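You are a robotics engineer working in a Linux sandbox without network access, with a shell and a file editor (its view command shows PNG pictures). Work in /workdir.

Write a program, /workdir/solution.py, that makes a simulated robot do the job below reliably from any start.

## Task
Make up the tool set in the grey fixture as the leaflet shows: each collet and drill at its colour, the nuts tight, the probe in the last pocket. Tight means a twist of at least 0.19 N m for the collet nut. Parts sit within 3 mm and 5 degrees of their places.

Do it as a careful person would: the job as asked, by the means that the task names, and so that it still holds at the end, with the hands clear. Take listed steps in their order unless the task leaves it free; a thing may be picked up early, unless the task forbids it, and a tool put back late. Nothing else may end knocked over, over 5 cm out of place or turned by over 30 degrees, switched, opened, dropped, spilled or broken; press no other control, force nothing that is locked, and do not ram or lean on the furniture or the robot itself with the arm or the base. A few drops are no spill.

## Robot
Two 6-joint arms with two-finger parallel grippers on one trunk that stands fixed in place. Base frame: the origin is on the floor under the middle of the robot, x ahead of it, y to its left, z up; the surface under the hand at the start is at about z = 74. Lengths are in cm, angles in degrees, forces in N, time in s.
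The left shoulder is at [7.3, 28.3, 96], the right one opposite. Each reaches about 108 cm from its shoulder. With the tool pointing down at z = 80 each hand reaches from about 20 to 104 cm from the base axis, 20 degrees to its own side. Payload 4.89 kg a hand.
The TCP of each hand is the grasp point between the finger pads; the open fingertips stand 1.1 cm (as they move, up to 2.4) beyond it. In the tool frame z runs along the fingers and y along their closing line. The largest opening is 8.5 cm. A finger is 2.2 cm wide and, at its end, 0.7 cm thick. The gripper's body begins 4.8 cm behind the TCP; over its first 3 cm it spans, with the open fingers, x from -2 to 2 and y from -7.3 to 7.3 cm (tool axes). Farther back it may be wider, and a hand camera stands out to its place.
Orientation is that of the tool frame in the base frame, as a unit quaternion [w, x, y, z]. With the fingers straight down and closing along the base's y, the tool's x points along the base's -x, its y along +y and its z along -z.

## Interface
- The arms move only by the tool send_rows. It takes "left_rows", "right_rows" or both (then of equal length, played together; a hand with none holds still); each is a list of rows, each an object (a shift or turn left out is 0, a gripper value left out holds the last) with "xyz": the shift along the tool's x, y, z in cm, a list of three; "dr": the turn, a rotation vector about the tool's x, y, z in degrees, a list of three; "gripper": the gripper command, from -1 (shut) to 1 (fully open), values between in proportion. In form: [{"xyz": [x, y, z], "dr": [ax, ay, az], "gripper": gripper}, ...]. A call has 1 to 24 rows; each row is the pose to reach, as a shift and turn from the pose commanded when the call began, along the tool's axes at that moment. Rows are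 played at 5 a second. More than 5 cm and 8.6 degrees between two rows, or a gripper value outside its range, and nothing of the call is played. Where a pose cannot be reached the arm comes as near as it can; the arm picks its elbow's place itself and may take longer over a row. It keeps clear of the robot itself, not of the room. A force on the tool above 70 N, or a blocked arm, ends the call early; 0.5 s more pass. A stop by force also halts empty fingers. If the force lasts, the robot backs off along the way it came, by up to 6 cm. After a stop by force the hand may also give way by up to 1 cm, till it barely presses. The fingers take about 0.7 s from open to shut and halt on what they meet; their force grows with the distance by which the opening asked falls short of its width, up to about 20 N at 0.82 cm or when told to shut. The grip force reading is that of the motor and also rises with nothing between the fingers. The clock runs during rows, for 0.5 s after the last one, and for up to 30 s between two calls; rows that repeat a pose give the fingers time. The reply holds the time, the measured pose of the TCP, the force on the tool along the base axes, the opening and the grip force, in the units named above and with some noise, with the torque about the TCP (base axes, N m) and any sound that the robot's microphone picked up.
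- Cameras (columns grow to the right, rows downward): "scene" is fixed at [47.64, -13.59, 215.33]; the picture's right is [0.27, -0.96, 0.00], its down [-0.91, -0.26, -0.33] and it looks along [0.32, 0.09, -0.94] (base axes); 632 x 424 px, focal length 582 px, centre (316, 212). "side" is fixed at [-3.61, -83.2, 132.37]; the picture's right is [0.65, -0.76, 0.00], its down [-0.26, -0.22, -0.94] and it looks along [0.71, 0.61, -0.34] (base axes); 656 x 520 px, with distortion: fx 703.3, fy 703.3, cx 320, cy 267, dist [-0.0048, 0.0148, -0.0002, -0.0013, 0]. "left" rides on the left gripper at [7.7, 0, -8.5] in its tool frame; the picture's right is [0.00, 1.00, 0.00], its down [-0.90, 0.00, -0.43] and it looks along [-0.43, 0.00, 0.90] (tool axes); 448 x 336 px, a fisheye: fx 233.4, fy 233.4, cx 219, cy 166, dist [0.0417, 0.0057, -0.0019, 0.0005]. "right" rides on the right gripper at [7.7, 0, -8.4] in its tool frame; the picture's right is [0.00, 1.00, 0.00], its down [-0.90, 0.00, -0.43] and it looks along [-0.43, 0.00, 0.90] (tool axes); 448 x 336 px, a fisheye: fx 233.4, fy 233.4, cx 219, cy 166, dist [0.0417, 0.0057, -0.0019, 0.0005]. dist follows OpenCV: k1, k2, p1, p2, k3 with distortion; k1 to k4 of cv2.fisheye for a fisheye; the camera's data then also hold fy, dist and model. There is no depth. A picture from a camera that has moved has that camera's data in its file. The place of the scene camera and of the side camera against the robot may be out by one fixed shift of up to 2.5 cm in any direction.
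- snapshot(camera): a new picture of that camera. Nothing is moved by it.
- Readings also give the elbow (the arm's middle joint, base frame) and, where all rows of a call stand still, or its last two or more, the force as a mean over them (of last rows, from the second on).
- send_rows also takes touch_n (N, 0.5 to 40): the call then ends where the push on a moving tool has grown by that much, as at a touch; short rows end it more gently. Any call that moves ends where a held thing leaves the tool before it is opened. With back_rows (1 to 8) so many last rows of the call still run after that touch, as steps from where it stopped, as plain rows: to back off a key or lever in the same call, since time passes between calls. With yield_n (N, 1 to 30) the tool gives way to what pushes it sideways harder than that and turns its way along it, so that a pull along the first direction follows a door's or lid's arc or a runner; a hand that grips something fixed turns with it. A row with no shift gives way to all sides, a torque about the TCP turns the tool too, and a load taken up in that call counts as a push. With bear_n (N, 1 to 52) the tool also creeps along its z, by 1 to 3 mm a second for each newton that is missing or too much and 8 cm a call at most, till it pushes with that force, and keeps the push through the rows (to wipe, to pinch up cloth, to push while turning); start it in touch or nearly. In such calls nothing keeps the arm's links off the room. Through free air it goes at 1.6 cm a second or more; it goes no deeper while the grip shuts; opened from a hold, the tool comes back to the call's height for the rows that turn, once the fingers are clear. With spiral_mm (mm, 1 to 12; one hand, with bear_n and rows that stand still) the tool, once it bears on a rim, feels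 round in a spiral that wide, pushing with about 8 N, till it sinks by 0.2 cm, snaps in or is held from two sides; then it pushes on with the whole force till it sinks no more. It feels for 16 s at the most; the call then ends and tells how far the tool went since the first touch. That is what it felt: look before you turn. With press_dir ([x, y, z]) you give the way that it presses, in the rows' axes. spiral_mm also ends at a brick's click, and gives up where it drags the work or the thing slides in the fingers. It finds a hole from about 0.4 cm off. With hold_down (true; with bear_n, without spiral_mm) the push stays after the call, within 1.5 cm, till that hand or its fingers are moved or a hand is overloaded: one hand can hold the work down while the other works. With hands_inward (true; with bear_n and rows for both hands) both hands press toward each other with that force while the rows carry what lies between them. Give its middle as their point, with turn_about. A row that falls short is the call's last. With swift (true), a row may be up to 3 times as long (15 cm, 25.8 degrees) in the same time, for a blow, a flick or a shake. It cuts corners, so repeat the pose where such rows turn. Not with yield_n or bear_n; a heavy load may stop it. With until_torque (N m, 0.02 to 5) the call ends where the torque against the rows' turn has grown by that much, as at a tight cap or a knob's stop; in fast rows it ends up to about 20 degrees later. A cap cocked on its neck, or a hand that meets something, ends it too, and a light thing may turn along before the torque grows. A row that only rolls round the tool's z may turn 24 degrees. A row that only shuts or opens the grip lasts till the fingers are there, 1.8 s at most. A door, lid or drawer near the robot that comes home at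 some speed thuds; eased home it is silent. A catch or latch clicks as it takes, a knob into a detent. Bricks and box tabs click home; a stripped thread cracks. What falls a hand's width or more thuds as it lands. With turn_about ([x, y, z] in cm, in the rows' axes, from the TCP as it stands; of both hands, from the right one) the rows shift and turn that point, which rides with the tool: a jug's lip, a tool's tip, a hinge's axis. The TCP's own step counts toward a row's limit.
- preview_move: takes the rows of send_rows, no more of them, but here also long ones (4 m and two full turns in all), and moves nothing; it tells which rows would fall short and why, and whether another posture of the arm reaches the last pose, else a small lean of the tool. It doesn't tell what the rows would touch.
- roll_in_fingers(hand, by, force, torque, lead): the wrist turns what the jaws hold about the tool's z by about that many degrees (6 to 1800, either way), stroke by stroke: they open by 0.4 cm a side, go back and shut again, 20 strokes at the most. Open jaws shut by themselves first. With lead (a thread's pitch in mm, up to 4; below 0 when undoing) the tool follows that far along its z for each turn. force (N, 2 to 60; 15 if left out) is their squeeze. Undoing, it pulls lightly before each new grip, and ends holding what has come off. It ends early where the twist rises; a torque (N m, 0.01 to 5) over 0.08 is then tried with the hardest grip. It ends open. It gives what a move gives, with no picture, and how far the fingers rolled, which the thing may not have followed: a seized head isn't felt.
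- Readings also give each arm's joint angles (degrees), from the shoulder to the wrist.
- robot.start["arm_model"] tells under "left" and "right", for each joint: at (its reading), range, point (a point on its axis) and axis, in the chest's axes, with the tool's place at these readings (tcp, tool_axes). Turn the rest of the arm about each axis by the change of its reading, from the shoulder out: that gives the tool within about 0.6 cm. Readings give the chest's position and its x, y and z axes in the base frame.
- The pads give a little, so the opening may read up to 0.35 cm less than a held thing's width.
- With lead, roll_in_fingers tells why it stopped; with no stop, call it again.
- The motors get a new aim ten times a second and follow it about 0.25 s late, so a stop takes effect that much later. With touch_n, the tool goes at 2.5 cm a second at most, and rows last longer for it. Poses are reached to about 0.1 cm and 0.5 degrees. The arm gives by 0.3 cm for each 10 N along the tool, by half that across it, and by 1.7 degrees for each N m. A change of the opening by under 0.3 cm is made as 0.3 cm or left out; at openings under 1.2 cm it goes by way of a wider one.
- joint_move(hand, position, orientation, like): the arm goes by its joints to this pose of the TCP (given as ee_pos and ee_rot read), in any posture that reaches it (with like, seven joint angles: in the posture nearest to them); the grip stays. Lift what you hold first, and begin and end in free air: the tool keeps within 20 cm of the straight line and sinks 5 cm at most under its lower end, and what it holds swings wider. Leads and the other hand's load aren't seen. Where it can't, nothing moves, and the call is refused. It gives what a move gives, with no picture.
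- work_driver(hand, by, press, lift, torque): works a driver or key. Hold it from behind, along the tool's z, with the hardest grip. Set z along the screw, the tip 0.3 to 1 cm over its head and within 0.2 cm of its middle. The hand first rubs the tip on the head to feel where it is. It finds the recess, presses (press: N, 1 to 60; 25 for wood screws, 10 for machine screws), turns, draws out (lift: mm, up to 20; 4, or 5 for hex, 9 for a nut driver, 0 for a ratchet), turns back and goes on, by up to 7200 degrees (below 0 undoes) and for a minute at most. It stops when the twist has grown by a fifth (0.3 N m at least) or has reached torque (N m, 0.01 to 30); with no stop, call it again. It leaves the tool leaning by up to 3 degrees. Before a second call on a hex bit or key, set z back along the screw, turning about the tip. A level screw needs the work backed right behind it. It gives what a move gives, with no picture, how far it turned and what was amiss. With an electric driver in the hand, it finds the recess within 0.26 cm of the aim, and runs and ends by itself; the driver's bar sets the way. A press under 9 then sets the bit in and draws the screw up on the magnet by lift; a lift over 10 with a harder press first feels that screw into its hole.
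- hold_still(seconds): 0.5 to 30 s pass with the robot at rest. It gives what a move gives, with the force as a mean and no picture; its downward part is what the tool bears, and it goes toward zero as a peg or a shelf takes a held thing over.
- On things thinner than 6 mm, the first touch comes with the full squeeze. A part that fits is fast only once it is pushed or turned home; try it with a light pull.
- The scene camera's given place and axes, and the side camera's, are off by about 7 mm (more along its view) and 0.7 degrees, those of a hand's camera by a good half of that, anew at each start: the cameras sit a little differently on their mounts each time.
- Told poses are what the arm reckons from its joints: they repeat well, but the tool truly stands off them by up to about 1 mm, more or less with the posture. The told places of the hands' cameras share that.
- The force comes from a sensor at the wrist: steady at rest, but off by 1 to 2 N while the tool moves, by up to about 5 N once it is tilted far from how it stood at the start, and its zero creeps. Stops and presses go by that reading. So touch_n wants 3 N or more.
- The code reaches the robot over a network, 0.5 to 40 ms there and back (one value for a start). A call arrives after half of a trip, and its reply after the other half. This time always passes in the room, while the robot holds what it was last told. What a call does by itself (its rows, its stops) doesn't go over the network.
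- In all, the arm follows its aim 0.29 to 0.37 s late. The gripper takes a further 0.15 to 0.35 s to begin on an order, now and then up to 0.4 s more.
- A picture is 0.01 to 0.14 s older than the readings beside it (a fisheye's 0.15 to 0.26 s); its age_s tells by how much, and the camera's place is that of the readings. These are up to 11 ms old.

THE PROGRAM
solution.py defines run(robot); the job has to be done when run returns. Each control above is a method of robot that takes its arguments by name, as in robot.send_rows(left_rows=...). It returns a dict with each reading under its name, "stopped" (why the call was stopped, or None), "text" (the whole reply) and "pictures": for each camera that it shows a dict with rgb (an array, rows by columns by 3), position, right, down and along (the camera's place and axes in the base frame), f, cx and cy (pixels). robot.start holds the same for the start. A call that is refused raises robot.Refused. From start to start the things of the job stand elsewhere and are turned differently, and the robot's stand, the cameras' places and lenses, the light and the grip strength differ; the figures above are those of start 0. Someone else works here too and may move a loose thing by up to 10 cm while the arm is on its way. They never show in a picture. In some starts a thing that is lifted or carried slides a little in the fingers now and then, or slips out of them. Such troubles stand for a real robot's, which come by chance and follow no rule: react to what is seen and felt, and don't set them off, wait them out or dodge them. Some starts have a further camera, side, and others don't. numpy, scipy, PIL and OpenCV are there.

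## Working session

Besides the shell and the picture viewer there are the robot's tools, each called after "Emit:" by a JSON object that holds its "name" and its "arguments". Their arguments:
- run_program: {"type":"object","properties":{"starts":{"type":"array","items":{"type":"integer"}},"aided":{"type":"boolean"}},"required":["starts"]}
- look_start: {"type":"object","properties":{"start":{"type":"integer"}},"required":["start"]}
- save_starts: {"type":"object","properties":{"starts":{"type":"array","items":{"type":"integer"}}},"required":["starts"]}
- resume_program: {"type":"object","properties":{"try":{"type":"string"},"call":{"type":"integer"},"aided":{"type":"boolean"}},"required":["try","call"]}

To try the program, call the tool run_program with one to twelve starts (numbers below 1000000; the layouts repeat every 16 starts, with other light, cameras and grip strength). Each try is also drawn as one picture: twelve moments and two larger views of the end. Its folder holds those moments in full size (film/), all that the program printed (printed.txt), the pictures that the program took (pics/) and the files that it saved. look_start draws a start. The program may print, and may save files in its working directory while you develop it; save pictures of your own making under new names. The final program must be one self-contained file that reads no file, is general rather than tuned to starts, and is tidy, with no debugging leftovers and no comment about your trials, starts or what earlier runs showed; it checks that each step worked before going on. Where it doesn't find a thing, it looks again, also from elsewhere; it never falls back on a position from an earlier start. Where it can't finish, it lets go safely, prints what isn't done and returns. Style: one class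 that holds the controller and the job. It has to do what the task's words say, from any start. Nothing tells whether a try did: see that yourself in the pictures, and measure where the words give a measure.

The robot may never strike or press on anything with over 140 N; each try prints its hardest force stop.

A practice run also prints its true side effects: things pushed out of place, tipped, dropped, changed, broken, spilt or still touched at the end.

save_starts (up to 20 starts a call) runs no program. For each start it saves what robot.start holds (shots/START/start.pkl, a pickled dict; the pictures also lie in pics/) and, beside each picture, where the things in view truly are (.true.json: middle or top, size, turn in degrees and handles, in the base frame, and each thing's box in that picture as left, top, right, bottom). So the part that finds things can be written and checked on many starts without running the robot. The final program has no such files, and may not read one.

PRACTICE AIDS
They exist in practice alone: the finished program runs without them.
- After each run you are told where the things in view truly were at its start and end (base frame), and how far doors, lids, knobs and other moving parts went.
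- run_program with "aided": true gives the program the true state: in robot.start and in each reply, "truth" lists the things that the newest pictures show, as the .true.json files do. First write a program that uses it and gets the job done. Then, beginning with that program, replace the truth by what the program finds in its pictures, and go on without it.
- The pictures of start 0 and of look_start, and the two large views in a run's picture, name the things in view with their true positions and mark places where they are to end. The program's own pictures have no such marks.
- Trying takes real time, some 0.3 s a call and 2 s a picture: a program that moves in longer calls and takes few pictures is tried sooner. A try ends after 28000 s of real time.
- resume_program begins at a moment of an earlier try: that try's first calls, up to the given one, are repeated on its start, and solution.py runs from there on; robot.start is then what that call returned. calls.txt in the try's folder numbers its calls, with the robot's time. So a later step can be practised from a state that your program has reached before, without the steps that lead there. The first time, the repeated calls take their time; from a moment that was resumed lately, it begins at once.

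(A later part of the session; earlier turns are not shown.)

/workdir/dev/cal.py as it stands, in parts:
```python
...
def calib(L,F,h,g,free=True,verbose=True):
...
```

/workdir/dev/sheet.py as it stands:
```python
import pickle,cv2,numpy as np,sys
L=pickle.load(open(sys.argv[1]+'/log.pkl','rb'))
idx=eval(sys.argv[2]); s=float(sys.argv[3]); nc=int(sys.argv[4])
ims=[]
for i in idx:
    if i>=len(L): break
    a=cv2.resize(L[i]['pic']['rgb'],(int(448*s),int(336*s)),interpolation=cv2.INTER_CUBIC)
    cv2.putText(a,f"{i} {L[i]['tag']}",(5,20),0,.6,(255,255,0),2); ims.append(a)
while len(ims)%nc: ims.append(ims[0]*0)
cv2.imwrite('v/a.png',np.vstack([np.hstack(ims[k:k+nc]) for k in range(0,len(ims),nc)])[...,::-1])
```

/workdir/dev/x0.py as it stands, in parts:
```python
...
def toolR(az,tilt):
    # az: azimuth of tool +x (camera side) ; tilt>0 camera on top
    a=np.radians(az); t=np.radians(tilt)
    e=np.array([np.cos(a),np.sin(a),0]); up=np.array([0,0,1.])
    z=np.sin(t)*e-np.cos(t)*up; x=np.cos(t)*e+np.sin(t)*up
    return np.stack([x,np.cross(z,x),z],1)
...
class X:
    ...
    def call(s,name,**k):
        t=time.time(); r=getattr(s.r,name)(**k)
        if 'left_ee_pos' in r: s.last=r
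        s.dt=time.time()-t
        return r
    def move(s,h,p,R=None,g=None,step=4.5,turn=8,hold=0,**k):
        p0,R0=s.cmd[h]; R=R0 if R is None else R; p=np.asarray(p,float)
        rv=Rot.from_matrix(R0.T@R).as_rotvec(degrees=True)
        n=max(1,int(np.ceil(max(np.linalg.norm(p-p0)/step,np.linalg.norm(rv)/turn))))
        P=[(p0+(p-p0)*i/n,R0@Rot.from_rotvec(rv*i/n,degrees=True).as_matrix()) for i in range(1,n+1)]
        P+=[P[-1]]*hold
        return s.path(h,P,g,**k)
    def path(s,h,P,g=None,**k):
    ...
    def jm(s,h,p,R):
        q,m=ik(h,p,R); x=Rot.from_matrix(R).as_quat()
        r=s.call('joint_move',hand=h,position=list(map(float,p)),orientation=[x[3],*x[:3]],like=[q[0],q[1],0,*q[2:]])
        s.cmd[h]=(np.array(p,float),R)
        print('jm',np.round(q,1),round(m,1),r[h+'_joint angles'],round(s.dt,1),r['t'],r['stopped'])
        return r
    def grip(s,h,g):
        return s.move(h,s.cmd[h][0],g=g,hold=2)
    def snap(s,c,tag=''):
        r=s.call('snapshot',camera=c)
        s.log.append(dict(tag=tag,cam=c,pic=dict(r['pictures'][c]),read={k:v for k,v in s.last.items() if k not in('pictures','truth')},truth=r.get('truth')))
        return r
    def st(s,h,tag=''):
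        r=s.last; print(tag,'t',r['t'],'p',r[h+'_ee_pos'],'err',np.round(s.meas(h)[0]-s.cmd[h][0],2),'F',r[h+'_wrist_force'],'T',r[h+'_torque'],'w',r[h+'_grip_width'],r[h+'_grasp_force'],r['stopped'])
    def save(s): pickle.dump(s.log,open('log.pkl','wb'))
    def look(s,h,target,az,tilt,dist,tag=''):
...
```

Emit:
{"name": "run_program", "arguments": {"starts": [0,1,3,4,6,7,8,15]}}

```text
start 0: the program ran to its end; ended at 82 s after 69 calls; force stops 0; side effects: none; picture: runs/005_start0/film.png
truly, at the start (base frame, cm): collet holder middle [106.5, 30.6, 76.2], turned 78.0 degrees; red-topped collet middle [77.4, 5.5, 76.2], turned -90.0 degrees; red-banded drill middle [77.5, -13.3, 79.0], turned -92.0 degrees; collet holder middle [94.4, 23.9, 76.3], turned -75.0 degrees; blue-topped collet middle [81.7, 19.1, 75.7], turned -152.0 degrees; blue-banded drill middle [77.0, -23.3, 79.2], turned -92.0 degrees; collet holder middle [87.5, 41.2, 76.2], turned -91.0 degrees; green-topped collet middle [72.5, -1.9, 75.1], turned -97.0 degrees; green-banded drill middle [77.7, -8.3, 79.5], turned -92.0 degrees; collet holder middle [88.2, -27.1, 76.2], turned -1.0 degrees; yellow-topped collet middle [83.4, 4.8, 75.7], turned 6.0 degrees; yellow-banded drill middle [77.3, -18.3, 79.7], turned -92.0 degrees; setting probe middle [103.5, -37.5, 76.1], turned 57.0 degrees; collet nut middle [68.1, 13.6, 75.1], turned 124.0 degrees; collet nut middle [68.0, 3.1, 75.1], turned -85.0 degrees; collet nut middle [70.0, -9.2, 75.1], turned -86.0 degrees
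truly, at the end (base frame, cm): collet holder middle [106.5, 30.6, 76.2], turned 78.0 degrees; red-topped collet middle [77.4, 5.5, 76.2], turned -90.0 degrees; red-banded drill middle [77.5, -13.3, 79.0], turned -92.0 degrees; collet holder middle [94.4, 23.9, 76.3], turned -75.0 degrees; blue-topped collet middle [81.7, 19.1, 75.7], turned -152.0 degrees; blue-banded drill middle [77.0, -23.3, 79.2], turned -92.0 degrees; collet holder middle [87.5, 41.2, 76.2], turned -91.0 degrees; green-topped collet middle [72.5, -1.9, 75.1], turned -97.0 degrees; green-banded drill middle [77.7, -8.3, 79.5], turned -92.0 degrees; collet holder middle [88.2, -27.1, 76.2], turned -1.0 degrees; yellow-topped collet middle [83.4, 4.8, 75.7], turned 6.0 degrees; yellow-banded drill middle [77.3, -18.3, 79.7], turned -92.0 degrees; setting probe middle [103.5, -37.5, 76.1], turned 57.0 degrees; collet nut middle [68.1, 13.6, 75.1], turned 124.0 degrees; collet nut middle [68.0, 3.1, 75.1], turned -85.0 degrees; collet nut middle [70.0, -9.2, 75.1], turned -86.0 degrees

start 1: the program ran to its end; ended at 86 s after 69 calls; force stops 0; side effects: none; picture: runs/005_start1/film.png
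truly, at the start (base frame, cm): collet holder middle [81.3, 44.5, 76.2], turned 10.0 degrees; red-topped collet middle [82.5, 12.0, 76.2], turned -90.0 degrees; red-banded drill middle [84.1, -7.5, 79.0], turned -87.0 degrees; collet holder middle [75.0, 25.6, 76.2], turned -67.0 degrees; blue-topped collet middle [86.8, 22.5, 75.7], turned 151.0 degrees; blue-banded drill middle [84.6, -17.5, 79.2], turned -87.0 degrees; collet holder middle [96.2, 27.7, 76.1], turned -112.0 degrees; green-topped collet middle [74.4, 0.2, 75.7], turned 112.0 degrees; green-banded drill middle [83.8, -2.5, 79.5], turned -87.0 degrees; collet holder middle [83.0, -42.1, 76.2], turned -20.0 degrees; yellow-topped collet middle [76.6, 6.2, 75.7], turned -112.0 degrees; yellow-banded drill middle [84.4, -12.5, 79.7], turned -87.0 degrees; setting probe middle [101.8, -39.3, 76.1], turned -116.0 degrees; collet nut middle [71.4, 16.8, 75.1], turned 173.0 degrees; collet nut middle [70.5, 5.7, 75.1], turned -84.0 degrees; collet nut middle [71.2, -6.2, 75.1], turned -94.0 degrees
truly, at the end (base frame, cm): collet holder middle [81.3, 44.5, 76.2], turned 10.0 degrees; red-topped collet middle [82.5, 12.0, 76.2], turned -90.0 degrees; red-banded drill middle [84.1, -7.5, 79.0], turned -87.0 degrees; collet holder middle [75.0, 25.6, 76.2], turned -67.0 degrees; blue-topped collet middle [86.8, 22.5, 75.7], turned 151.0 degrees; blue-banded drill middle [84.6, -17.5, 79.2], turned -87.0 degrees; collet holder middle [96.2, 27.7, 76.1], turned -112.0 degrees; green-topped collet middle [74.4, 0.2, 75.7], turned 112.0 degrees; green-banded drill middle [83.8, -2.5, 79.5], turned -87.0 degrees; collet holder middle [83.0, -42.1, 76.2], turned -20.0 degrees; yellow-topped collet middle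 [76.6, 6.2, 75.7], turned -112.0 degrees; yellow-banded drill middle [84.4, -12.5, 79.7], turned -87.0 degrees; setting probe middle [101.8, -39.3, 76.1], turned -116.0 degrees; collet nut middle [71.4, 16.8, 75.1], turned 173.0 degrees; collet nut middle [70.5, 5.7, 75.1], turned -84.0 degrees; collet nut middle [71.2, -6.2, 75.1], turned -94.0 degrees

start 3: the program ran to its end; ended at 78 s after 54 calls; force stops 0; side effects: none; picture: runs/005_start3/film.png
truly, at the start (base frame, cm): collet holder middle [74.4, -1.8, 76.2], turned 179.0 degrees; red-topped collet middle [87.2, -15.2, 75.7], turned -35.0 degrees; red-banded drill middle [82.5, -38.0, 79.0], turned -90.0 degrees; collet holder middle [83.4, 19.0, 76.2], turned -28.0 degrees; blue-topped collet middle [87.9, -4.4, 75.7], turned 30.0 degrees; blue-banded drill middle [82.5, -48.0, 79.2], turned -90.0 degrees; collet holder middle [103.2, -19.1, 76.2], turned 54.0 degrees; green-topped collet middle [78.4, -18.2, 75.7], turned -1.0 degrees; green-banded drill middle [82.5, -33.0, 79.5], turned -90.0 degrees; collet holder middle [76.7, -49.2, 76.2], turned 24.0 degrees; yellow-topped collet middle [77.9, -7.6, 75.7], turned -60.0 degrees; yellow-banded drill middle [82.5, -43.0, 79.7], turned -90.0 degrees; setting probe middle [83.4, -54.0, 76.6], turned -96.0 degrees; collet nut middle [71.6, -9.2, 75.1], turned 55.0 degrees; collet nut middle [66.9, -31.3, 75.1], turned -48.0 degrees; collet nut middle [76.0, -34.0, 75.1], turned -100.0 degrees
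truly, at the end (base frame, cm): collet holder middle [74.4, -1.8, 76.2], turned 179.0 degrees; red-topped collet middle [87.2, -15.2, 75.7], turned -35.0 degrees; red-banded drill middle [82.5, -38.0, 79.0], turned -90.0 degrees; collet holder middle [83.4, 19.0, 76.2], turned -28.0 degrees; blue-topped collet middle [87.9, -4.4, 75.7], turned 30.0 degrees; blue-banded drill middle [82.5, -48.0, 79.2], turned -90.0 degrees; collet holder middle [103.2, -19.1, 76.2], turned 54.0 degrees; green-topped collet middle [78.4, -18.2, 75.7], turned -1.0 degrees; green-banded drill middle [82.5, -33.0, 79.5], turned -90.0 degrees; collet holder middle [76.7, -49.2, 76.2], turned 24.0 degrees; yellow-topped collet middle [77.9, -7.6, 75.7], turned -60.0 degrees; yellow-banded drill middle [82.5, -43.0, 79.7], turned -90.0 degrees; setting probe middle [83.4, -54.0, 76.6], turned -96.0 degrees; collet nut middle [71.6, -9.2, 75.1], turned 55.0 degrees; collet nut middle [66.9, -31.3, 75.1], turned -48.0 degrees; collet nut middle [76.0, -34.0, 75.1], turned -100.0 degrees

start 4: the program ran to its end; ended at 81 s after 69 calls; force stops 0; side effects: none; picture: runs/005_start4/film.png
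truly, at the start (base frame, cm): collet holder middle [101.3, 21.0, 76.2], turned 83.0 degrees; red-topped collet middle [81.3, 10.5, 76.2], turned -84.0 degrees; red-banded drill middle [82.3, -10.7, 79.0], turned -89.0 degrees; collet holder middle [85.0, 39.1, 80.6], turned -179.0 degrees; blue-topped collet middle [79.2, 29.3, 75.7], turned -129.0 degrees; blue-banded drill middle [82.4, -20.7, 79.2], turned -89.0 degrees; collet holder middle [87.3, 51.2, 76.2], turned 72.0 degrees; green-topped collet middle [84.8, 0.6, 75.7], turned 177.0 degrees; green-banded drill middle [82.2, -5.7, 79.5], turned -89.0 degrees; collet holder middle [82.8, -42.2, 76.2], turned 0.0 degrees; yellow-topped collet middle [80.8, 15.4, 76.2], turned -84.0 degrees; yellow-banded drill middle [82.3, -15.7, 79.7], turned -89.0 degrees; setting probe middle [95.3, -24.2, 76.2], turned 86.0 degrees; collet nut middle [72.7, 19.7, 75.1], turned -68.0 degrees; collet nut middle [73.1, 8.5, 75.1], turned -139.0 degrees; collet nut middle [69.5, -1.6, 75.1], turned -17.0 degrees
truly, at the end (base frame, cm): collet holder middle [101.3, 21.0, 76.2], turned 83.0 degrees; red-topped collet middle [81.3, 10.5, 76.2], turned -84.0 degrees; red-banded drill middle [82.3, -10.7, 79.0], turned -89.0 degrees; collet holder middle [85.0, 39.1, 80.6], turned -179.0 degrees; blue-topped collet middle [79.2, 29.3, 75.7], turned -129.0 degrees; blue-banded drill middle [82.4, -20.7, 79.2], turned -89.0 degrees; collet holder middle [87.3, 51.2, 76.2], turned 72.0 degrees; green-topped collet middle [84.8, 0.6, 75.7], turned 177.0 degrees; green-banded drill middle [82.2, -5.7, 79.5], turned -89.0 degrees; collet holder middle [82.8, -42.2, 76.2], turned 0.0 degrees; yellow-topped collet middle [80.8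, 15.4, 76.2], turned -84.0 degrees; yellow-banded drill middle [82.3, -15.7, 79.7], turned -89.0 degrees; setting probe middle [95.3, -24.2, 76.2], turned 86.0 degrees; collet nut middle [72.7, 19.7, 75.1], turned -68.0 degrees; collet nut middle [73.1, 8.5, 75.1], turned -139.0 degrees; collet nut middle [69.5, -1.6, 75.1], turned -17.0 degrees

start 6: the program ran to its end; ended at 84 s after 72 calls; force stops 0; side effects: none; picture: runs/005_start6/film.png
truly, at the start (base frame, cm): collet holder middle [69.4, 41.5, 76.2], turned 61.0 degrees; red-topped collet middle [80.9, 3.6, 75.7], turned 12.0 degrees; red-banded drill middle [77.8, -14.2, 79.0], turned -102.0 degrees; collet holder middle [101.8, 39.1, 76.2], turned -26.0 degrees; blue-topped collet middle [81.8, 17.5, 75.7], turned 104.0 degrees; blue-banded drill middle [75.7, -24.0, 79.2], turned -102.0 degrees; collet holder middle [82.4, 38.1, 76.0], turned 177.0 degrees; green-topped collet middle [75.2, 3.6, 76.2], turned -92.0 degrees; green-banded drill middle [78.9, -9.3, 79.5], turned -102.0 degrees; collet holder middle [71.1, -44.5, 76.2], turned 36.0 degrees; yellow-topped collet middle [70.9, 14.0, 75.1], turned -71.0 degrees; yellow-banded drill middle [76.8, -19.1, 79.7], turned -102.0 degrees; setting probe middle [95.8, -28.1, 76.2], turned 61.0 degrees; collet nut middle [66.3, 11.7, 75.1], turned -23.0 degrees; collet nut middle [66.2, 3.4, 75.1], turned 111.0 degrees; collet nut middle [65.5, -6.7, 75.1], turned 43.0 degrees
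truly, at the end (base frame, cm): collet holder middle [69.4, 41.5, 76.2], turned 61.0 degrees; red-topped collet middle [80.9, 3.6, 75.7], turned 12.0 degrees; red-banded drill middle [77.8, -14.2, 79.0], turned -102.0 degrees; collet holder middle [101.8, 39.1, 76.2], turned -26.0 degrees; blue-topped collet middle [81.8, 17.5, 75.7], turned 104.0 degrees; blue-banded drill middle [75.7, -24.0, 79.2], turned -102.0 degrees; collet holder middle [82.4, 38.1, 76.0], turned 177.0 degrees; green-topped collet middle [75.2, 3.6, 76.2], turned -92.0 degrees; green-banded drill middle [78.9, -9.3, 79.5], turned -102.0 degrees; collet holder middle [71.1, -44.5, 76.2], turned 36.0 degrees; yellow-topped collet middle [70.9, 14.0, 75.1], turned -71.0 degrees; yellow-banded drill middle [76.8, -19.1, 79.7], turned -102.0 degrees; setting probe middle [95.8, -28.1, 76.2], turned 61.0 degrees; collet nut middle [66.3, 11.7, 75.1], turned -23.0 degrees; collet nut middle [66.2, 3.4, 75.1], turned 111.0 degrees; collet nut middle [65.5, -6.7, 75.1], turned 43.0 degrees

start 7: the program ran to its end; ended at 82 s after 69 calls; force stops 0; side effects: none; picture: runs/005_start7/film.png
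truly, at the start (base frame, cm): collet holder middle [91.5, 17.7, 76.2], turned -19.0 degrees; red-topped collet middle [84.2, 7.1, 75.7], turned 120.0 degrees; red-banded drill middle [78.5, -18.8, 79.0], turned -90.0 degrees; collet holder middle [71.3, 18.4, 76.2], turned -26.0 degrees; blue-topped collet middle [81.4, 13.2, 75.7], turned 13.0 degrees; blue-banded drill middle [78.5, -28.8, 79.2], turned -90.0 degrees; collet holder middle [94.9, 32.0, 76.2], turned -58.0 degrees; green-topped collet middle [83.5, -5.3, 75.7], turned -70.0 degrees; green-banded drill middle [78.5, -13.8, 79.5], turned -90.0 degrees; collet holder middle [100.4, -37.9, 76.1], turned 137.0 degrees; yellow-topped collet middle [72.7, 9.0, 75.7], turned 152.0 degrees; yellow-banded drill middle [78.5, -23.9, 79.7], turned -90.0 degrees; setting probe middle [90.9, -32.0, 76.2], turned 89.0 degrees; collet nut middle [66.5, 9.1, 75.1], turned -62.0 degrees; collet nut middle [69.1, -4.7, 75.1], turned -46.0 degrees; collet nut middle [68.8, -12.8, 75.1], turned -90.0 degrees
truly, at the end (base frame, cm): collet holder middle [91.5, 17.7, 76.2], turned -19.0 degrees; red-topped collet middle [84.2, 7.1, 75.7], turned 120.0 degrees; red-banded drill middle [78.5, -18.8, 79.0], turned -90.0 degrees; collet holder middle [71.3, 18.4, 76.2], turned -26.0 degrees; blue-topped collet middle [81.4, 13.2, 75.7], turned 13.0 degrees; blue-banded drill middle [78.5, -28.8, 79.2], turned -90.0 degrees; collet holder middle [94.9, 32.0, 76.2], turned -58.0 degrees; green-topped collet middle [83.5, -5.3, 75.7], turned -70.0 degrees; green-banded drill middle [78.5, -13.8, 79.5], turned -90.0 degrees; collet holder middle [100.4, -37.9, 76.1], turned 137.0 degrees; yellow-topped collet middle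 [72.7, 9.0, 75.7], turned 152.0 degrees; yellow-banded drill middle [78.5, -23.9, 79.7], turned -90.0 degrees; setting probe middle [90.9, -32.0, 76.2], turned 89.0 degrees; collet nut middle [66.5, 9.1, 75.1], turned -62.0 degrees; collet nut middle [69.1, -4.7, 75.1], turned -46.0 degrees; collet nut middle [68.8, -12.8, 75.1], turned -90.0 degrees

start 8: the program ran to its end; ended at 81 s after 69 calls; force stops 0; side effects: none; picture: runs/005_start8/film.png
truly, at the start (base frame, cm): collet holder middle [77.4, 34.1, 80.5], turned 154.0 degrees; red-topped collet middle [75.2, -4.0, 75.7], turned 130.0 degrees; red-banded drill middle [77.4, -15.1, 79.0], turned -99.0 degrees; collet holder middle [65.2, 30.8, 76.2], turned -81.0 degrees; blue-topped collet middle [84.1, 22.2, 75.7], turned 71.0 degrees; blue-banded drill middle [75.9, -25.0, 79.2], turned -99.0 degrees; collet holder middle [100.3, 26.3, 76.2], turned -77.0 degrees; green-topped collet middle [82.5, 0.5, 75.7], turned -175.0 degrees; green-banded drill middle [78.1, -10.1, 79.5], turned -99.0 degrees; collet holder middle [98.5, -34.3, 76.2], turned -49.0 degrees; yellow-topped collet middle [79.0, 22.3, 75.7], turned 150.0 degrees; yellow-banded drill middle [76.6, -20.0, 79.7], turned -99.0 degrees; setting probe middle [80.6, -33.1, 83.9], turned -73.0 degrees; collet nut middle [63.8, 10.8, 75.1], turned -162.0 degrees; collet nut middle [66.3, 2.8, 75.1], turned 63.0 degrees; collet nut middle [68.5, -4.9, 75.1], turned 120.0 degrees
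truly, at the end (base frame, cm): collet holder middle [77.4, 34.1, 80.5], turned 154.0 degrees; red-topped collet middle [75.2, -4.0, 75.7], turned 130.0 degrees; red-banded drill middle [77.4, -15.1, 79.0], turned -99.0 degrees; collet holder middle [65.2, 30.8, 76.2], turned -81.0 degrees; blue-topped collet middle [84.1, 22.2, 75.7], turned 71.0 degrees; blue-banded drill middle [75.9, -25.0, 79.2], turned -99.0 degrees; collet holder middle [100.3, 26.3, 76.2], turned -77.0 degrees; green-topped collet middle [82.5, 0.5, 75.7], turned -175.0 degrees; green-banded drill middle [78.1, -10.1, 79.5], turned -99.0 degrees; collet holder middle [98.5, -34.3, 76.2], turned -49.0 degrees; yellow-topped collet middle [79.0, 22.3, 75.7], turned 150.0 degrees; yellow-banded drill middle [76.6, -20.0, 79.7], turned -99.0 degrees; setting probe middle [80.6, -33.1, 83.9], turned -73.0 degrees; collet nut middle [63.8, 10.8, 75.1], turned -162.0 degrees; collet nut middle [66.3, 2.8, 75.1], turned 63.0 degrees; collet nut middle [68.5, -4.9, 75.1], turned 120.0 degrees

start 15: the program ran to its end; ended at 77 s after 63 calls; force stops 0; side effects: none; picture: runs/005_start15/film.png
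truly, at the start (base frame, cm): collet holder middle [68.1, 35.0, 76.2], turned -132.0 degrees; red-topped collet middle [77.2, 19.9, 75.7], turned 173.0 degrees; red-banded drill middle [82.2, -1.2, 79.0], turned -84.0 degrees; collet holder middle [84.7, 50.9, 76.2], turned 1.0 degrees; blue-topped collet middle [87.5, 30.4, 75.7], turned -117.0 degrees; blue-banded drill middle [83.3, -11.2, 79.2], turned -84.0 degrees; collet holder middle [77.9, 49.4, 80.2], turned -104.0 degrees; green-topped collet middle [87.9, 9.6, 75.7], turned -162.0 degrees; green-banded drill middle [81.7, 3.7, 79.5], turned -84.0 degrees; collet holder middle [73.8, -21.5, 76.2], turned -127.0 degrees; yellow-topped collet middle [88.3, 17.8, 75.7], turned 31.0 degrees; yellow-banded drill middle [82.7, -6.2, 79.7], turned -84.0 degrees; setting probe middle [103.8, -24.8, 76.1], turned -125.0 degrees; collet nut middle [71.2, 21.1, 75.1], turned -108.0 degrees; collet nut middle [71.5, 11.7, 75.1], turned 103.0 degrees; collet nut middle [73.7, 3.4, 75.1], turned 67.0 degrees
truly, at the end (base frame, cm): collet holder middle [68.1, 35.0, 76.2], turned -132.0 degrees; red-topped collet middle [77.2, 19.9, 75.7], turned 173.0 degrees; red-banded drill middle [82.2, -1.2, 79.0], turned -84.0 degrees; collet holder middle [84.7, 50.9, 76.2], turned 1.0 degrees; blue-topped collet middle [87.5, 30.4, 75.7], turned -117.0 degrees; blue-banded drill middle [83.3, -11.2, 79.2], turned -84.0 degrees; collet holder middle [77.9, 49.4, 80.2], turned -104.0 degrees; green-topped collet middle [87.9, 9.6, 75.7], turned -162.0 degrees; green-banded drill middle [81.7, 3.7, 79.5], turned -84.0 degrees; collet holder middle [73.8, -21.5, 76.2], turned -127.0 degrees; yellow-topped collet middle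 [88.3, 17.8, 75.7], turned 31.0 degrees; yellow-banded drill middle [82.7, -6.2, 79.7], turned -84.0 degrees; setting probe middle [103.8, -24.8, 76.1], turned -125.0 degrees; collet nut middle [71.2, 21.1, 75.1], turned -108.0 degrees; collet nut middle [71.5, 11.7, 75.1], turned 103.0 degrees; collet nut middle [73.7, 3.4, 75.1], turned 67.0 degrees
```

```bash
cd /workdir; cat > /tmp/c.py <<'E'
import sys; sys.path.insert(0,'dev')
from cal import *
np.set_printoptions(linewidth=250,suppress=True); out={}
for s in (0,1,4,6,7,8):
    L=pickle.load(open(f'runs/005_start{s}/log.pkl','rb')); F=np.array(open(f'runs/005_start{s}/out.txt').readline().strip('[]\n').split(),float)
    for l in L:
        if l['tag']=='survey': l['tag']='fix'
    print(s,F)
    for h in('left','right'): out[s,h]=calib(L,F,h,np.array([8.2,1.7,20.5,-4,4]))
pickle.dump(out,open('dev/cal.pkl','wb'))
E
python3 /tmp/c.py 2>&1 | grep -v Warn; python3 dev/sheet.py runs/005_start7 "[0,3,5,6,7,8,9,10,16,17,19,20]" 1 4
```

```text
  return _methods._mean(a, axis=axis, dtype=dtype,
  ret = ret.dtype.type(ret / rcount)
0 [90.8  0.4 81.5]
left [ 0.22  0.02  0.45  0.26 -0.13  0.43] [90.05 -2.96 81.52 -0.08] [ 8.     1.669 20.005 -4.007  3.993] res [0.12 0.11 0.11 0.12 0.11 0.14  nan 0.22 0.07 0.08]
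right [ 0.24 -0.22  0.73 -0.3   0.17 -0.25] [90.04 -2.92 81.47 -0.05] [ 8.007  1.648 20.033 -4.016  4.002] res [0.16 0.14 0.13 0.1  0.16 0.11  nan 0.17 0.13 0.11]
1 [94.8  1.8 81.5]
left [ 0.19  0.27  0.32 -0.11  0.08 -0.38] [95.03  2.05 81.39  0.02] [ 7.999  1.684 19.999 -4.001  3.988] res [0.13 0.2  0.1  0.14 0.13 0.1   nan 0.12 0.05 0.09]
right [ 0.04  0.27 -0.4   0.17  0.09  0.28] [94.97  2.01 81.51  0.05] [ 7.994  1.653 20.015 -4.033  4.027] res [0.19 0.15 0.1  0.09 0.13 0.13  nan 0.15 0.13 0.06]
4 [93.   2.8 81.5]
left [-0.07  0.   -0.82 -0.5   0.25  0.18] [94.89  1.98 81.55 -0.12] [ 8.008  1.686 19.999 -3.993  3.989] res [0.11 0.12 0.11 0.09 0.09 0.08  nan 0.12 0.08 0.08]
right [-0.03 -0.06 -0.2   0.27  0.31 -0.01] [95.01  2.05 81.54 -0.03] [ 8.008  1.683 20.014 -4.001  3.989] res [0.12 0.08 0.08 0.1  0.12 0.06  nan 0.07 0.08 0.07]
6 [88.8 -3.  81.5]
left [ 0.37  0.05  0.25  0.16  0.1  -0.23] [89.94 -3.06 81.56 -0.05] [ 8.006  1.652 20.019 -4.009  3.994] res [0.13 0.09 0.11 0.13 0.11 0.1   nan 0.09 0.08 0.1 ]
right [ 0.06  0.22 -0.52 -0.01 -0.1   0.05] [90.   -2.99 81.49  0.03] [ 7.994  1.681 19.989 -3.997  3.988] res [0.11 0.14 0.09 0.1  0.11 0.1  0.05  nan 0.06 0.07 0.07]
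7 [91.4 -6.2 81.5]
left [ 0.3  -0.29  0.13  0.01 -0.22  0.1 ] [90.04 -7.96 81.57 -0.03] [ 8.005  1.677 20.017 -4.009  3.995] res [0.14 0.16 0.18 0.19 0.17 0.35  nan 0.13 0.09 0.07]
right [-0.01 -0.06 -0.41  0.09  0.12 -0.57] [89.89 -7.98 81.44  0.04] [ 7.993  1.656 20.01  -4.009  4.003] res [0.13 0.11 0.11 0.1  0.2  0.18  nan 0.08 0.1  0.08]
8 [90.6 -3.  81.5]
left [ 0.17 -0.26 -0.71 -0.7  -0.21  0.01] [90.03 -3.   81.49 -0.01] [ 8.004  1.666 20.009 -4.014  4.001] res [0.1  0.16 0.11 0.11 0.13 0.05  nan 0.06 0.09 0.06]
right [-0.14  0.03 -1.51 -0.16  0.26 -0.24] [89.94 -2.93 81.6   0.02] [ 8.009  1.672 20.016 -4.004  3.996] res [0.13 0.09 0.09 0.1  0.11 0.22  nan 0.06 0.06 0.1 ]
```

View /workdir/v/a.png

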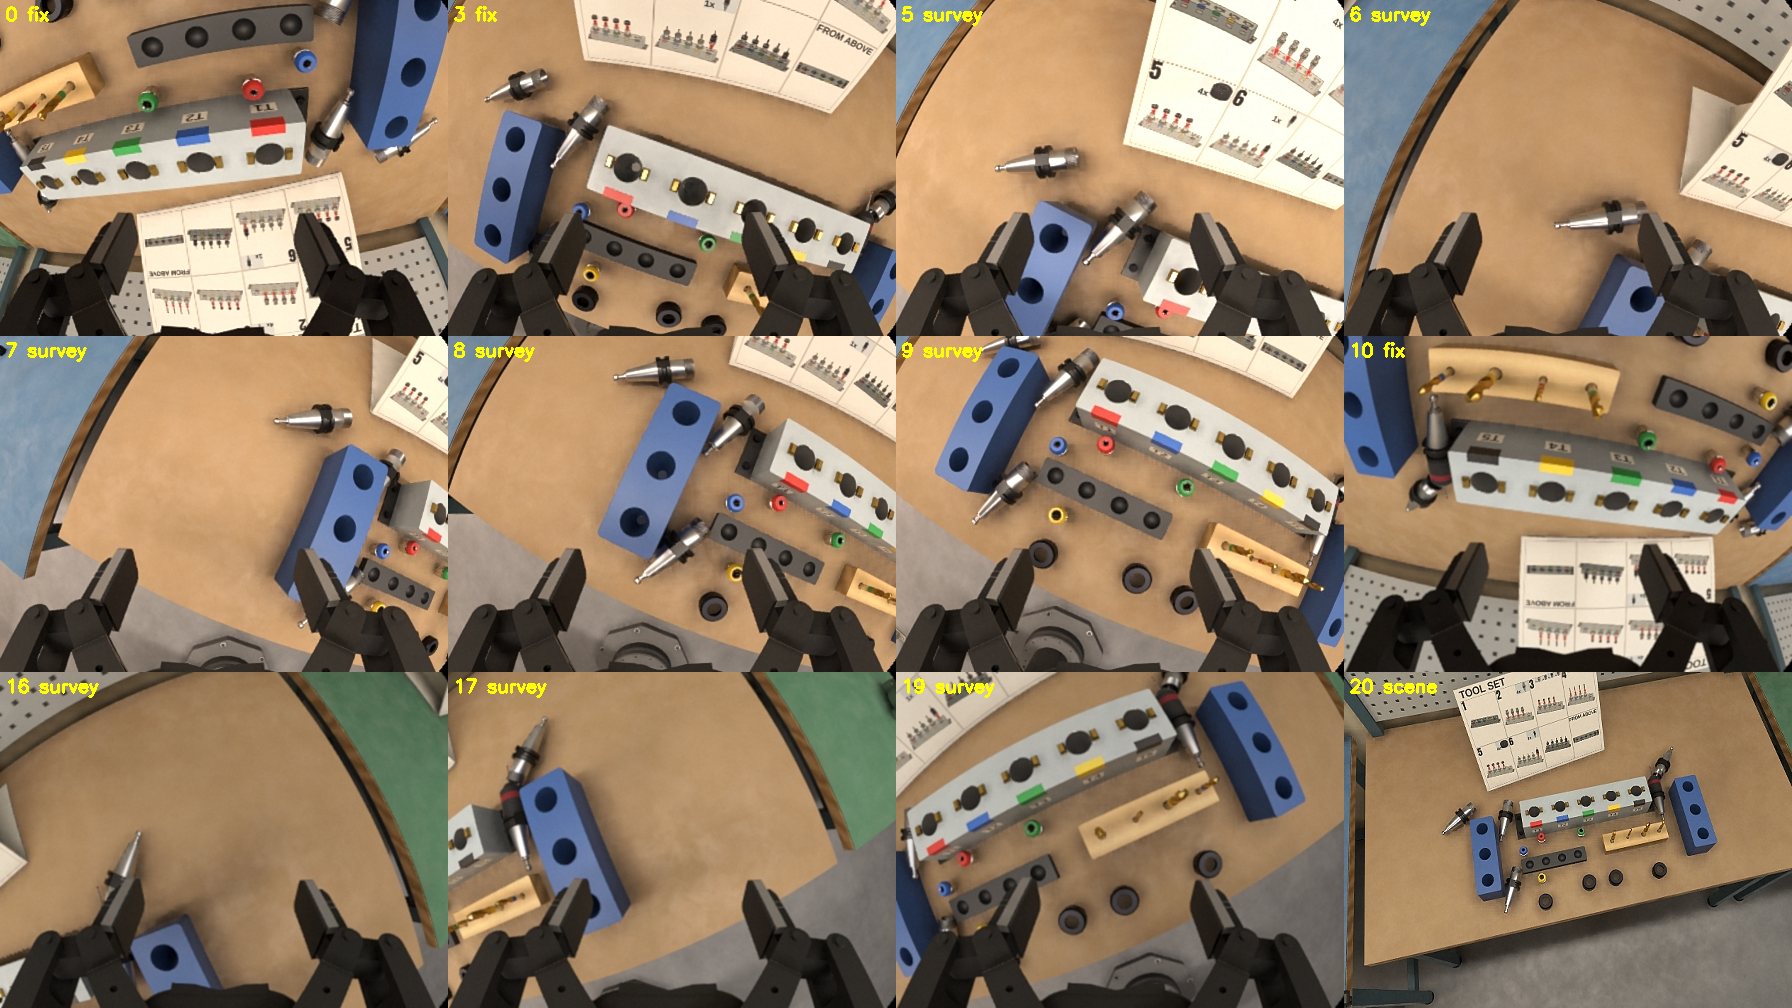

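```bash
cd /workdir; cat >> dev/x0.py <<'E'
    def weigh(s,h,tag=''):
        s.call('hold_still',seconds=1); s.st(h,tag)
    def at(s,h,pt,R,d=1.0,**k):
        return s.move(h,np.array(pt,float)-d*R[:,2],R,**k)
E
cat dev/x0.py > solution.py; cat >> solution.py <<'E'
def run(robot):
    import sys
    sys.stdout=open('out.txt','w')
    x=X(robot); L='left'
    x.look('right',[103.5,-37.5,76.2],180,-30,26,'probe')
    x.move('right',[80,-35,105],toolR(180,0)); x.jm('right',[80,-35,105],toolR(-20,45))
    x.look('right',[103.5,-37.5,76.2],-20,45,17,'probe')
    x.look('right',[103.5,-37.5,76.2],-40,30,17,'probe')
    x.move('right',[70,-35,105],toolR(-20,25))
    x.look('right',[77.4,-15,80],-10,70,18,'drills')
    x.look('right',[77.4,-15,80],-10,100,18,'drills')
    x.look('right',[68,3,75],-10,90,18,'nuts')
    x.move('right',[60,-35,105],toolR(-20,25))
    x.move(L,[85,41,100],toolR(-90,0))
    x.look(L,[87.5,41.2,76.2],-90,25,16,'holder')
    x.look(L,[87.5,41.2,76.2],-50,25,16,'holder')
    R=toolR(-90,0)
    x.at(L,[87.5,37.2,86],R,g=5.5,hold=2); x.weigh(L,'empty')
    x.at(L,[87.5,37.2,76.2],R,touch_n=8); x.st(L,'down')
    x.grip(L,0); x.st(L,'grip'); x.snap(L,'held')
    x.at(L,[87.5,37.2,86],R,step=2); x.weigh(L,'lifted'); x.snap(L,'held')
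    x.at(L,[70,12,95],R); x.weigh(L,'moved')
    x.move('right',[50,-20,110],toolR(-10,60))
    x.at(L,[70,12,100],toolR(-30,90)); x.weigh(L,'upright'); x.snap(L,'held')
    x.look('right',[70,12,97],45,85,24,'side')
    x.move('right',[55,-35,110],toolR(20,60))
    R=toolR(-30,90)
    x.at(L,[90,13,100],R); x.weigh(L,'above');x.snap(L,'held')
    x.at(L,[90,13,92],R,touch_n=6); x.weigh(L,'in')
    x.at(L,[90,13,83],R,touch_n=6); x.weigh(L,'down')
    x.grip(L,6); x.weigh(L,'open')
    x.move(L,x.cmd[L][0]+[0,0,10])
    x.look(L,[90,13,84],-30,25,19,'top')
    x.look(L,[90,13,84],-30,70,19,'top')
    x.save()
E
```

```text
(no output)
```

Emit:
{"name": "run_program", "arguments": {"starts": [0]}}

```text
start 0: the program ran to its end; ended at 84 s after 57 calls; force stops 2, the hardest at 82 N; side effects: none; picture: runs/006_start0/film.png
truly, at the start (base frame, cm): collet holder middle [106.5, 30.6, 76.2], turned 78.0 degrees; red-topped collet middle [77.4, 5.5, 76.2], turned -90.0 degrees; red-banded drill middle [77.5, -13.3, 79.0], turned -92.0 degrees; collet holder middle [94.4, 23.9, 76.3], turned -75.0 degrees; blue-topped collet middle [81.7, 19.1, 75.7], turned -152.0 degrees; blue-banded drill middle [77.0, -23.3, 79.2], turned -92.0 degrees; collet holder middle [87.5, 41.2, 76.2], turned -91.0 degrees; green-topped collet middle [72.5, -1.9, 75.1], turned -97.0 degrees; green-banded drill middle [77.7, -8.3, 79.5], turned -92.0 degrees; collet holder middle [88.2, -27.1, 76.2], turned -1.0 degrees; yellow-topped collet middle [83.4, 4.8, 75.7], turned 6.0 degrees; yellow-banded drill middle [77.3, -18.3, 79.7], turned -92.0 degrees; setting probe middle [103.5, -37.5, 76.1], turned 57.0 degrees; collet nut middle [68.1, 13.6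, 75.1], turned 124.0 degrees; collet nut middle [68.0, 3.1, 75.1], turned -85.0 degrees; collet nut middle [70.0, -9.2, 75.1], turned -86.0 degrees
truly, at the end (base frame, cm): collet holder middle [106.5, 30.6, 76.2], turned 78.0 degrees; red-topped collet middle [77.4, 5.5, 76.2], turned -90.0 degrees; red-banded drill middle [77.5, -13.3, 79.0], turned -92.0 degrees; collet holder middle [94.4, 23.9, 76.3], turned -74.0 degrees; blue-topped collet middle [81.7, 19.1, 75.7], turned -152.0 degrees; blue-banded drill middle [77.0, -23.3, 79.2], turned -92.0 degrees; collet holder middle [70.7, 22.9, 76.1], turned -133.0 degrees; green-topped collet middle [72.7, -0.8, 75.1], turned -97.0 degrees; green-banded drill middle [77.7, -8.3, 79.5], turned -92.0 degrees; collet holder middle [88.2, -27.1, 76.2], turned -1.0 degrees; yellow-topped collet middle [83.4, 4.8, 75.7], turned 6.0 degrees; yellow-banded drill middle [77.3, -18.3, 79.7], turned -92.0 degrees; setting probe middle [103.5, -37.5, 76.1], turned 57.0 degrees; collet nut middle [68.1, 13.6, 75.1], turned 124.0 degrees; collet nut middle [68.0, 3.1, 75.1], turned -85.0 degrees; collet nut middle [68.8, -3.3, 75.1], turned -122.0 degrees
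```

```bash
cd /workdir; d=$(ls -d runs/* | tail -1); grep -v "^  dt" $d/out.txt; tail -1 $d/calls.txt; python3 dev/sheet.py $d "range(16)" 1 4
```

```text
probe t 3.8 p [92.95, -37.5, 87.46] err [-0.02  0.   -0.01] F [-0.9, -0.4, 0.3] T [0.0, -0.07, -0.02] w 8.53 0.1 None
jm [  -0.5   23.2   97.2  163.7  103.7 -165.9] 27.6 [-0.6, 23.1, 0.0, 97.2, 163.6, 103.4, -166.0] 0.8 9.5 None
probe t 12.7 p [98.64, -35.75, 80.81] err [-0.02 -0.01  0.01] F [-0.7, -0.4, -0.1] T [-0.07, -0.06, 0.04] w 8.53 0.0 None
probe t 15.4 p [100.58, -35.07, 81.98] err [-0.02 -0.01 -0.  ] F [-0.7, -0.4, -0.4] T [-0.07, -0.08, 0.05] w 8.53 0.1 None
drills t 21.5 p [70.17, -13.74, 82.73] err [-0.02 -0.01  0.02] F [-0.5, -0.9, 0.6] T [-0.03, 0.07, 0.08] w 8.53 0.1 None
jm [ 23.9  81.1  83.9 267.  123.3 173.3] 20.9 [14.7, 47.7, 0.0, 106.9, 190.2, 68.4, -122.3] 0.6 23.8 stopped (right hand): the force on the tool passed its limit at 82 N (the readings are from after the stop); the commanded pose is now the measured one
drills t 24.9 p [67.89, -3.05, 77.06] err [-1.93 10.61 -1.62] F [-3.3, -0.3, 5.9] T [0.13, 0.1, -0.09] w 8.48 0.1 None
unreach nuts [  45.84370182   83.0754963    73.92476283  247.00025913  145.84370182
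 -180.        ] 16.389061004860878
STOP stopped in row 4 (right hand): the force on the tool passed its limit at 70 N (the readings are from after the stop); the commanded pose is now the measured one
holder t 31.9 p [87.48, 44.44, 81.33] err [-0.02 -0.04  0.04] F [0.6, 1.0, 0.6] T [-0.09, 0.06, -0.04] w 8.53 0.0 None
holder t 34.9 p [85.38, 43.73, 81.34] err [-0.01  0.02  0.05] F [1.2, 0.4, 0.0] T [-0.05, 0.17, -0.06] w 8.53 0.1 None
empty t 38.7 p [87.48, 37.22, 87.03] err [-0.02  0.02  0.03] F [-0.2, 0.7, -0.6] T [-0.1, -0.01, 0.0] w 5.52 0.1 None
down t 43.3 p [87.48, 37.26, 77.26] err [-0.02  0.06  0.06] F [-0.1, 0.5, -0.2] T [-0.07, 0.0, -0.01] w 5.52 0.2 None
grip t 45.2 p [87.47, 37.26, 77.27] err [-0.03  0.06  0.07] F [0.7, 0.4, 2.0] T [-0.08, -0.02, -0.01] w 3.16 19.9 None
lifted t 48.4 p [87.54, 37.22, 87.04] err [0.04 0.02 0.04] F [0.1, 0.3, -5.2] T [-0.19, 0.02, -0.01] w 3.16 20.0 None
moved t 52.2 p [69.98, 12.02, 95.99] err [-0.02  0.02 -0.01] F [0.2, 0.9, -4.8] T [-0.25, 0.03, -0.01] w 3.16 20.2 None
upright t 59.9 p [69.2, 12.51, 99.83] err [ 0.07  0.01 -0.17] F [-1.1, -0.6, -9.6] T [-0.34, -0.58, 0.18] w 3.12 19.7 None
unreach side [ 19.80341311  40.23610277 114.75969217 239.47312914  64.9059502
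 177.65184263] 37.57060042556168
above t 64.2 p [89.17, 12.94, 99.4] err [ 0.04 -0.56 -0.6 ] F [-1.7, -1.2, -9.4] T [-0.35, -0.55, 0.32] w 3.12 19.9 None
STOP stopped in row 2 (left hand): the arm was blocked (forearm on something outside); the commanded pose is now the measured one
in t 69.3 p [88.04, 13.17, 96.19] err [-0.01  0.03 -0.02] F [-0.7, -0.8, -9.2] T [-0.33, -0.52, 0.19] w 3.12 20.0 None
STOP stopped in row 1 (left hand): the arm was blocked (forearm on something outside); the commanded pose is now the measured one
down t 73.0 p [88.22, 13.13, 93.49] err [ 0.   -0.06  0.08] F [-1.1, -0.8, -9.3] T [-0.33, -0.54, 0.19] w 3.12 20.0 None
open t 76.2 p [88.24, 13.12, 93.56] err [ 0.02 -0.07  0.15] F [-1.3, -1.0, -5.1] T [-0.41, -0.72, 0.24] w 5.96 0.0 None
top t 80.8 p [87.18, 14.59, 92.25] err [-0.   -0.04  0.16] F [1.3, -0.1, 0.2] T [0.02, 0.18, -0.03] w 5.96 0.0 None
top t 83.8 p [83.1, 17.04, 87.56] err [0.05 0.03 0.14] F [-0.1, -0.5, -2.5] T [-0.17, -0.33, 0.08] w 5.96 0.1 None
57 83.8 s snapshot
```

View /workdir/v/a.png

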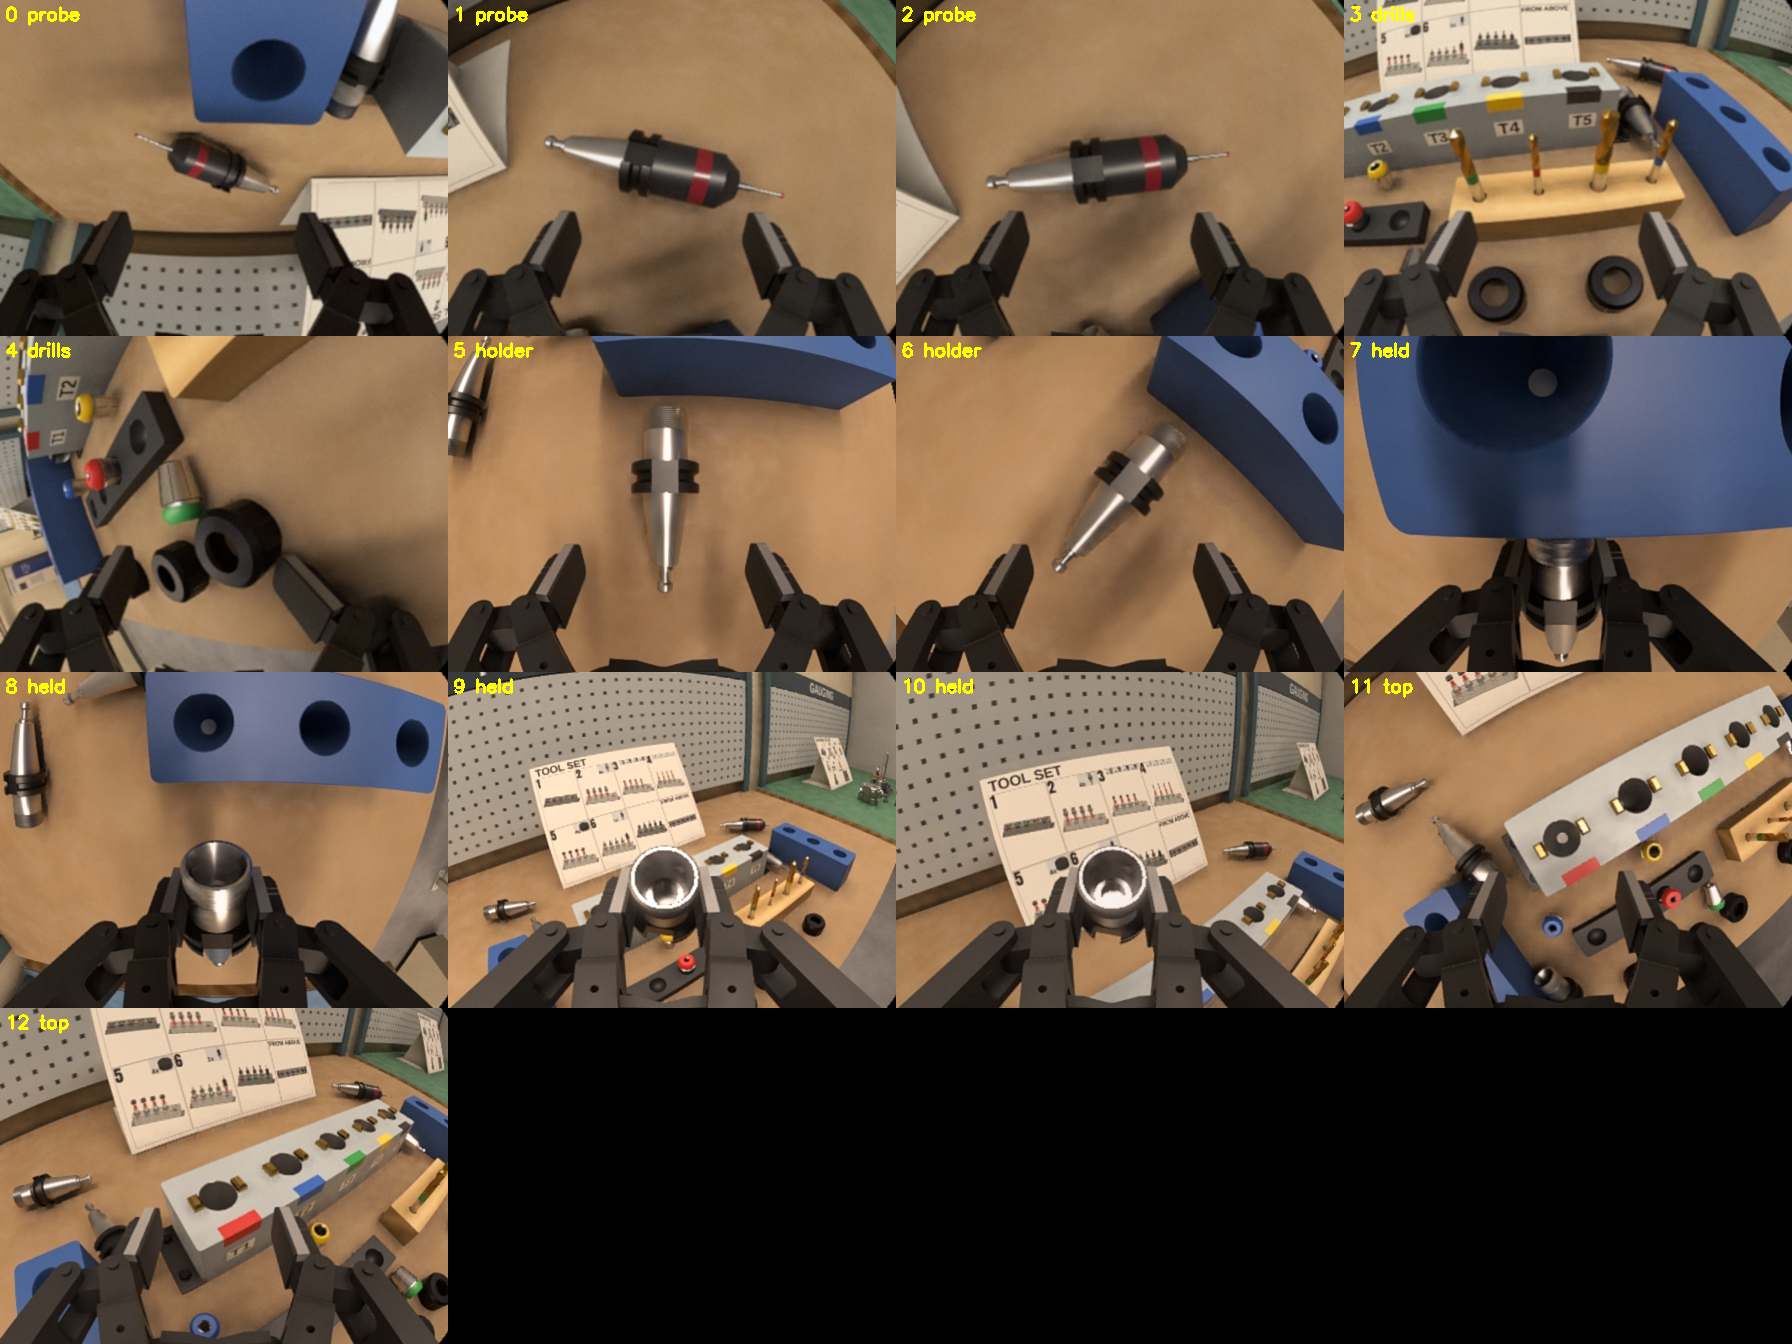

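```bash
cd /workdir; cat dev/x0.py > solution.py; cat >> solution.py <<'E'
def run(robot):
    import sys
    sys.stdout=open('out.txt','w')
    x=X(robot); L='left'
    x.move('right',[55,-35,105])
    x.move(L,[85,41,100],toolR(-90,0))
    R=toolR(-90,0)
    x.at(L,[87.5,39.1,86],R,g=6.5,hold=2); x.weigh(L,'empty')
    x.at(L,[87.5,39.1,76.2],R,touch_n=8); x.st(L,'down')
    x.grip(L,0); x.st(L,'grip'); x.snap(L,'held')
    x.at(L,[87.5,41,80],R,step=2); x.weigh(L,'lifted'); x.snap(L,'held')
    x.at(L,[85,50,80],R)
    R=toolR(180,0)
    x.at(L,[85,50,80],R); x.weigh(L,'moved')
    x.at(L,[85,50,76],R,touch_n=6); x.st(L,'down'); x.grip(L,6.5)
    x.at(L,[85,50,86],R); x.weigh(L,'empty')
    R=toolR(180,-45)
    x.at(L,[85,50,86],R); x.weigh(L,'empty'); x.snap(L,'before')
    x.at(L,[84.8,50,76.2],R,d=1.3,touch_n=6); x.st(L,'down')
    x.grip(L,0); x.st(L,'grip'); x.snap(L,'held')
    x.at(L,[85,50,86],R,step=2); x.weigh(L,'lifted'); x.snap(L,'held')
    x.at(L,[75,40,98],R)
    x.at(L,[75,40,98],toolR(180,0)); x.at(L,[75,40,98],toolR(-90,20));x.at(L,[80,25,95],toolR(-40,45)); x.weigh(L,'upright'); x.snap(L,'held')
    R=toolR(-40,45)
    x.at(L,[90,13,93],R,d=1.3); x.weigh(L,'above');x.snap(L,'held')
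    x.at(L,[90,13,82],R,d=1.3,touch_n=6); x.weigh(L,'down');x.snap(L,'held')
    x.grip(L,6.5); x.weigh(L,'open')
    x.move(L,x.cmd[L][0]+[-3,2,10])
    x.look(L,[90,13,84],-30,25,19,'top')
    x.look(L,[90,13,84],-30,55,22,'top')
    R=toolR(-40,35)
    x.at(L,[90,13,91],R,g=5.5); x.at(L,[90,13,85.8],R,d=1.3,touch_n=6); x.weigh(L,'around'); x.grip(L,0); x.weigh(L,'grip')
    for az in range(-45,-101,-5):
        x.at(L,[90,13,85.8-.1],toolR(az,35),d=1.3); x.st(L,f'az {az}')
    x.grip(L,6.5); x.move(L,x.cmd[L][0]+[0,0,8])
    x.look(L,[90,13,84],-30,25,19,'top')
    x.save()
E
```

```text
(no output)
```

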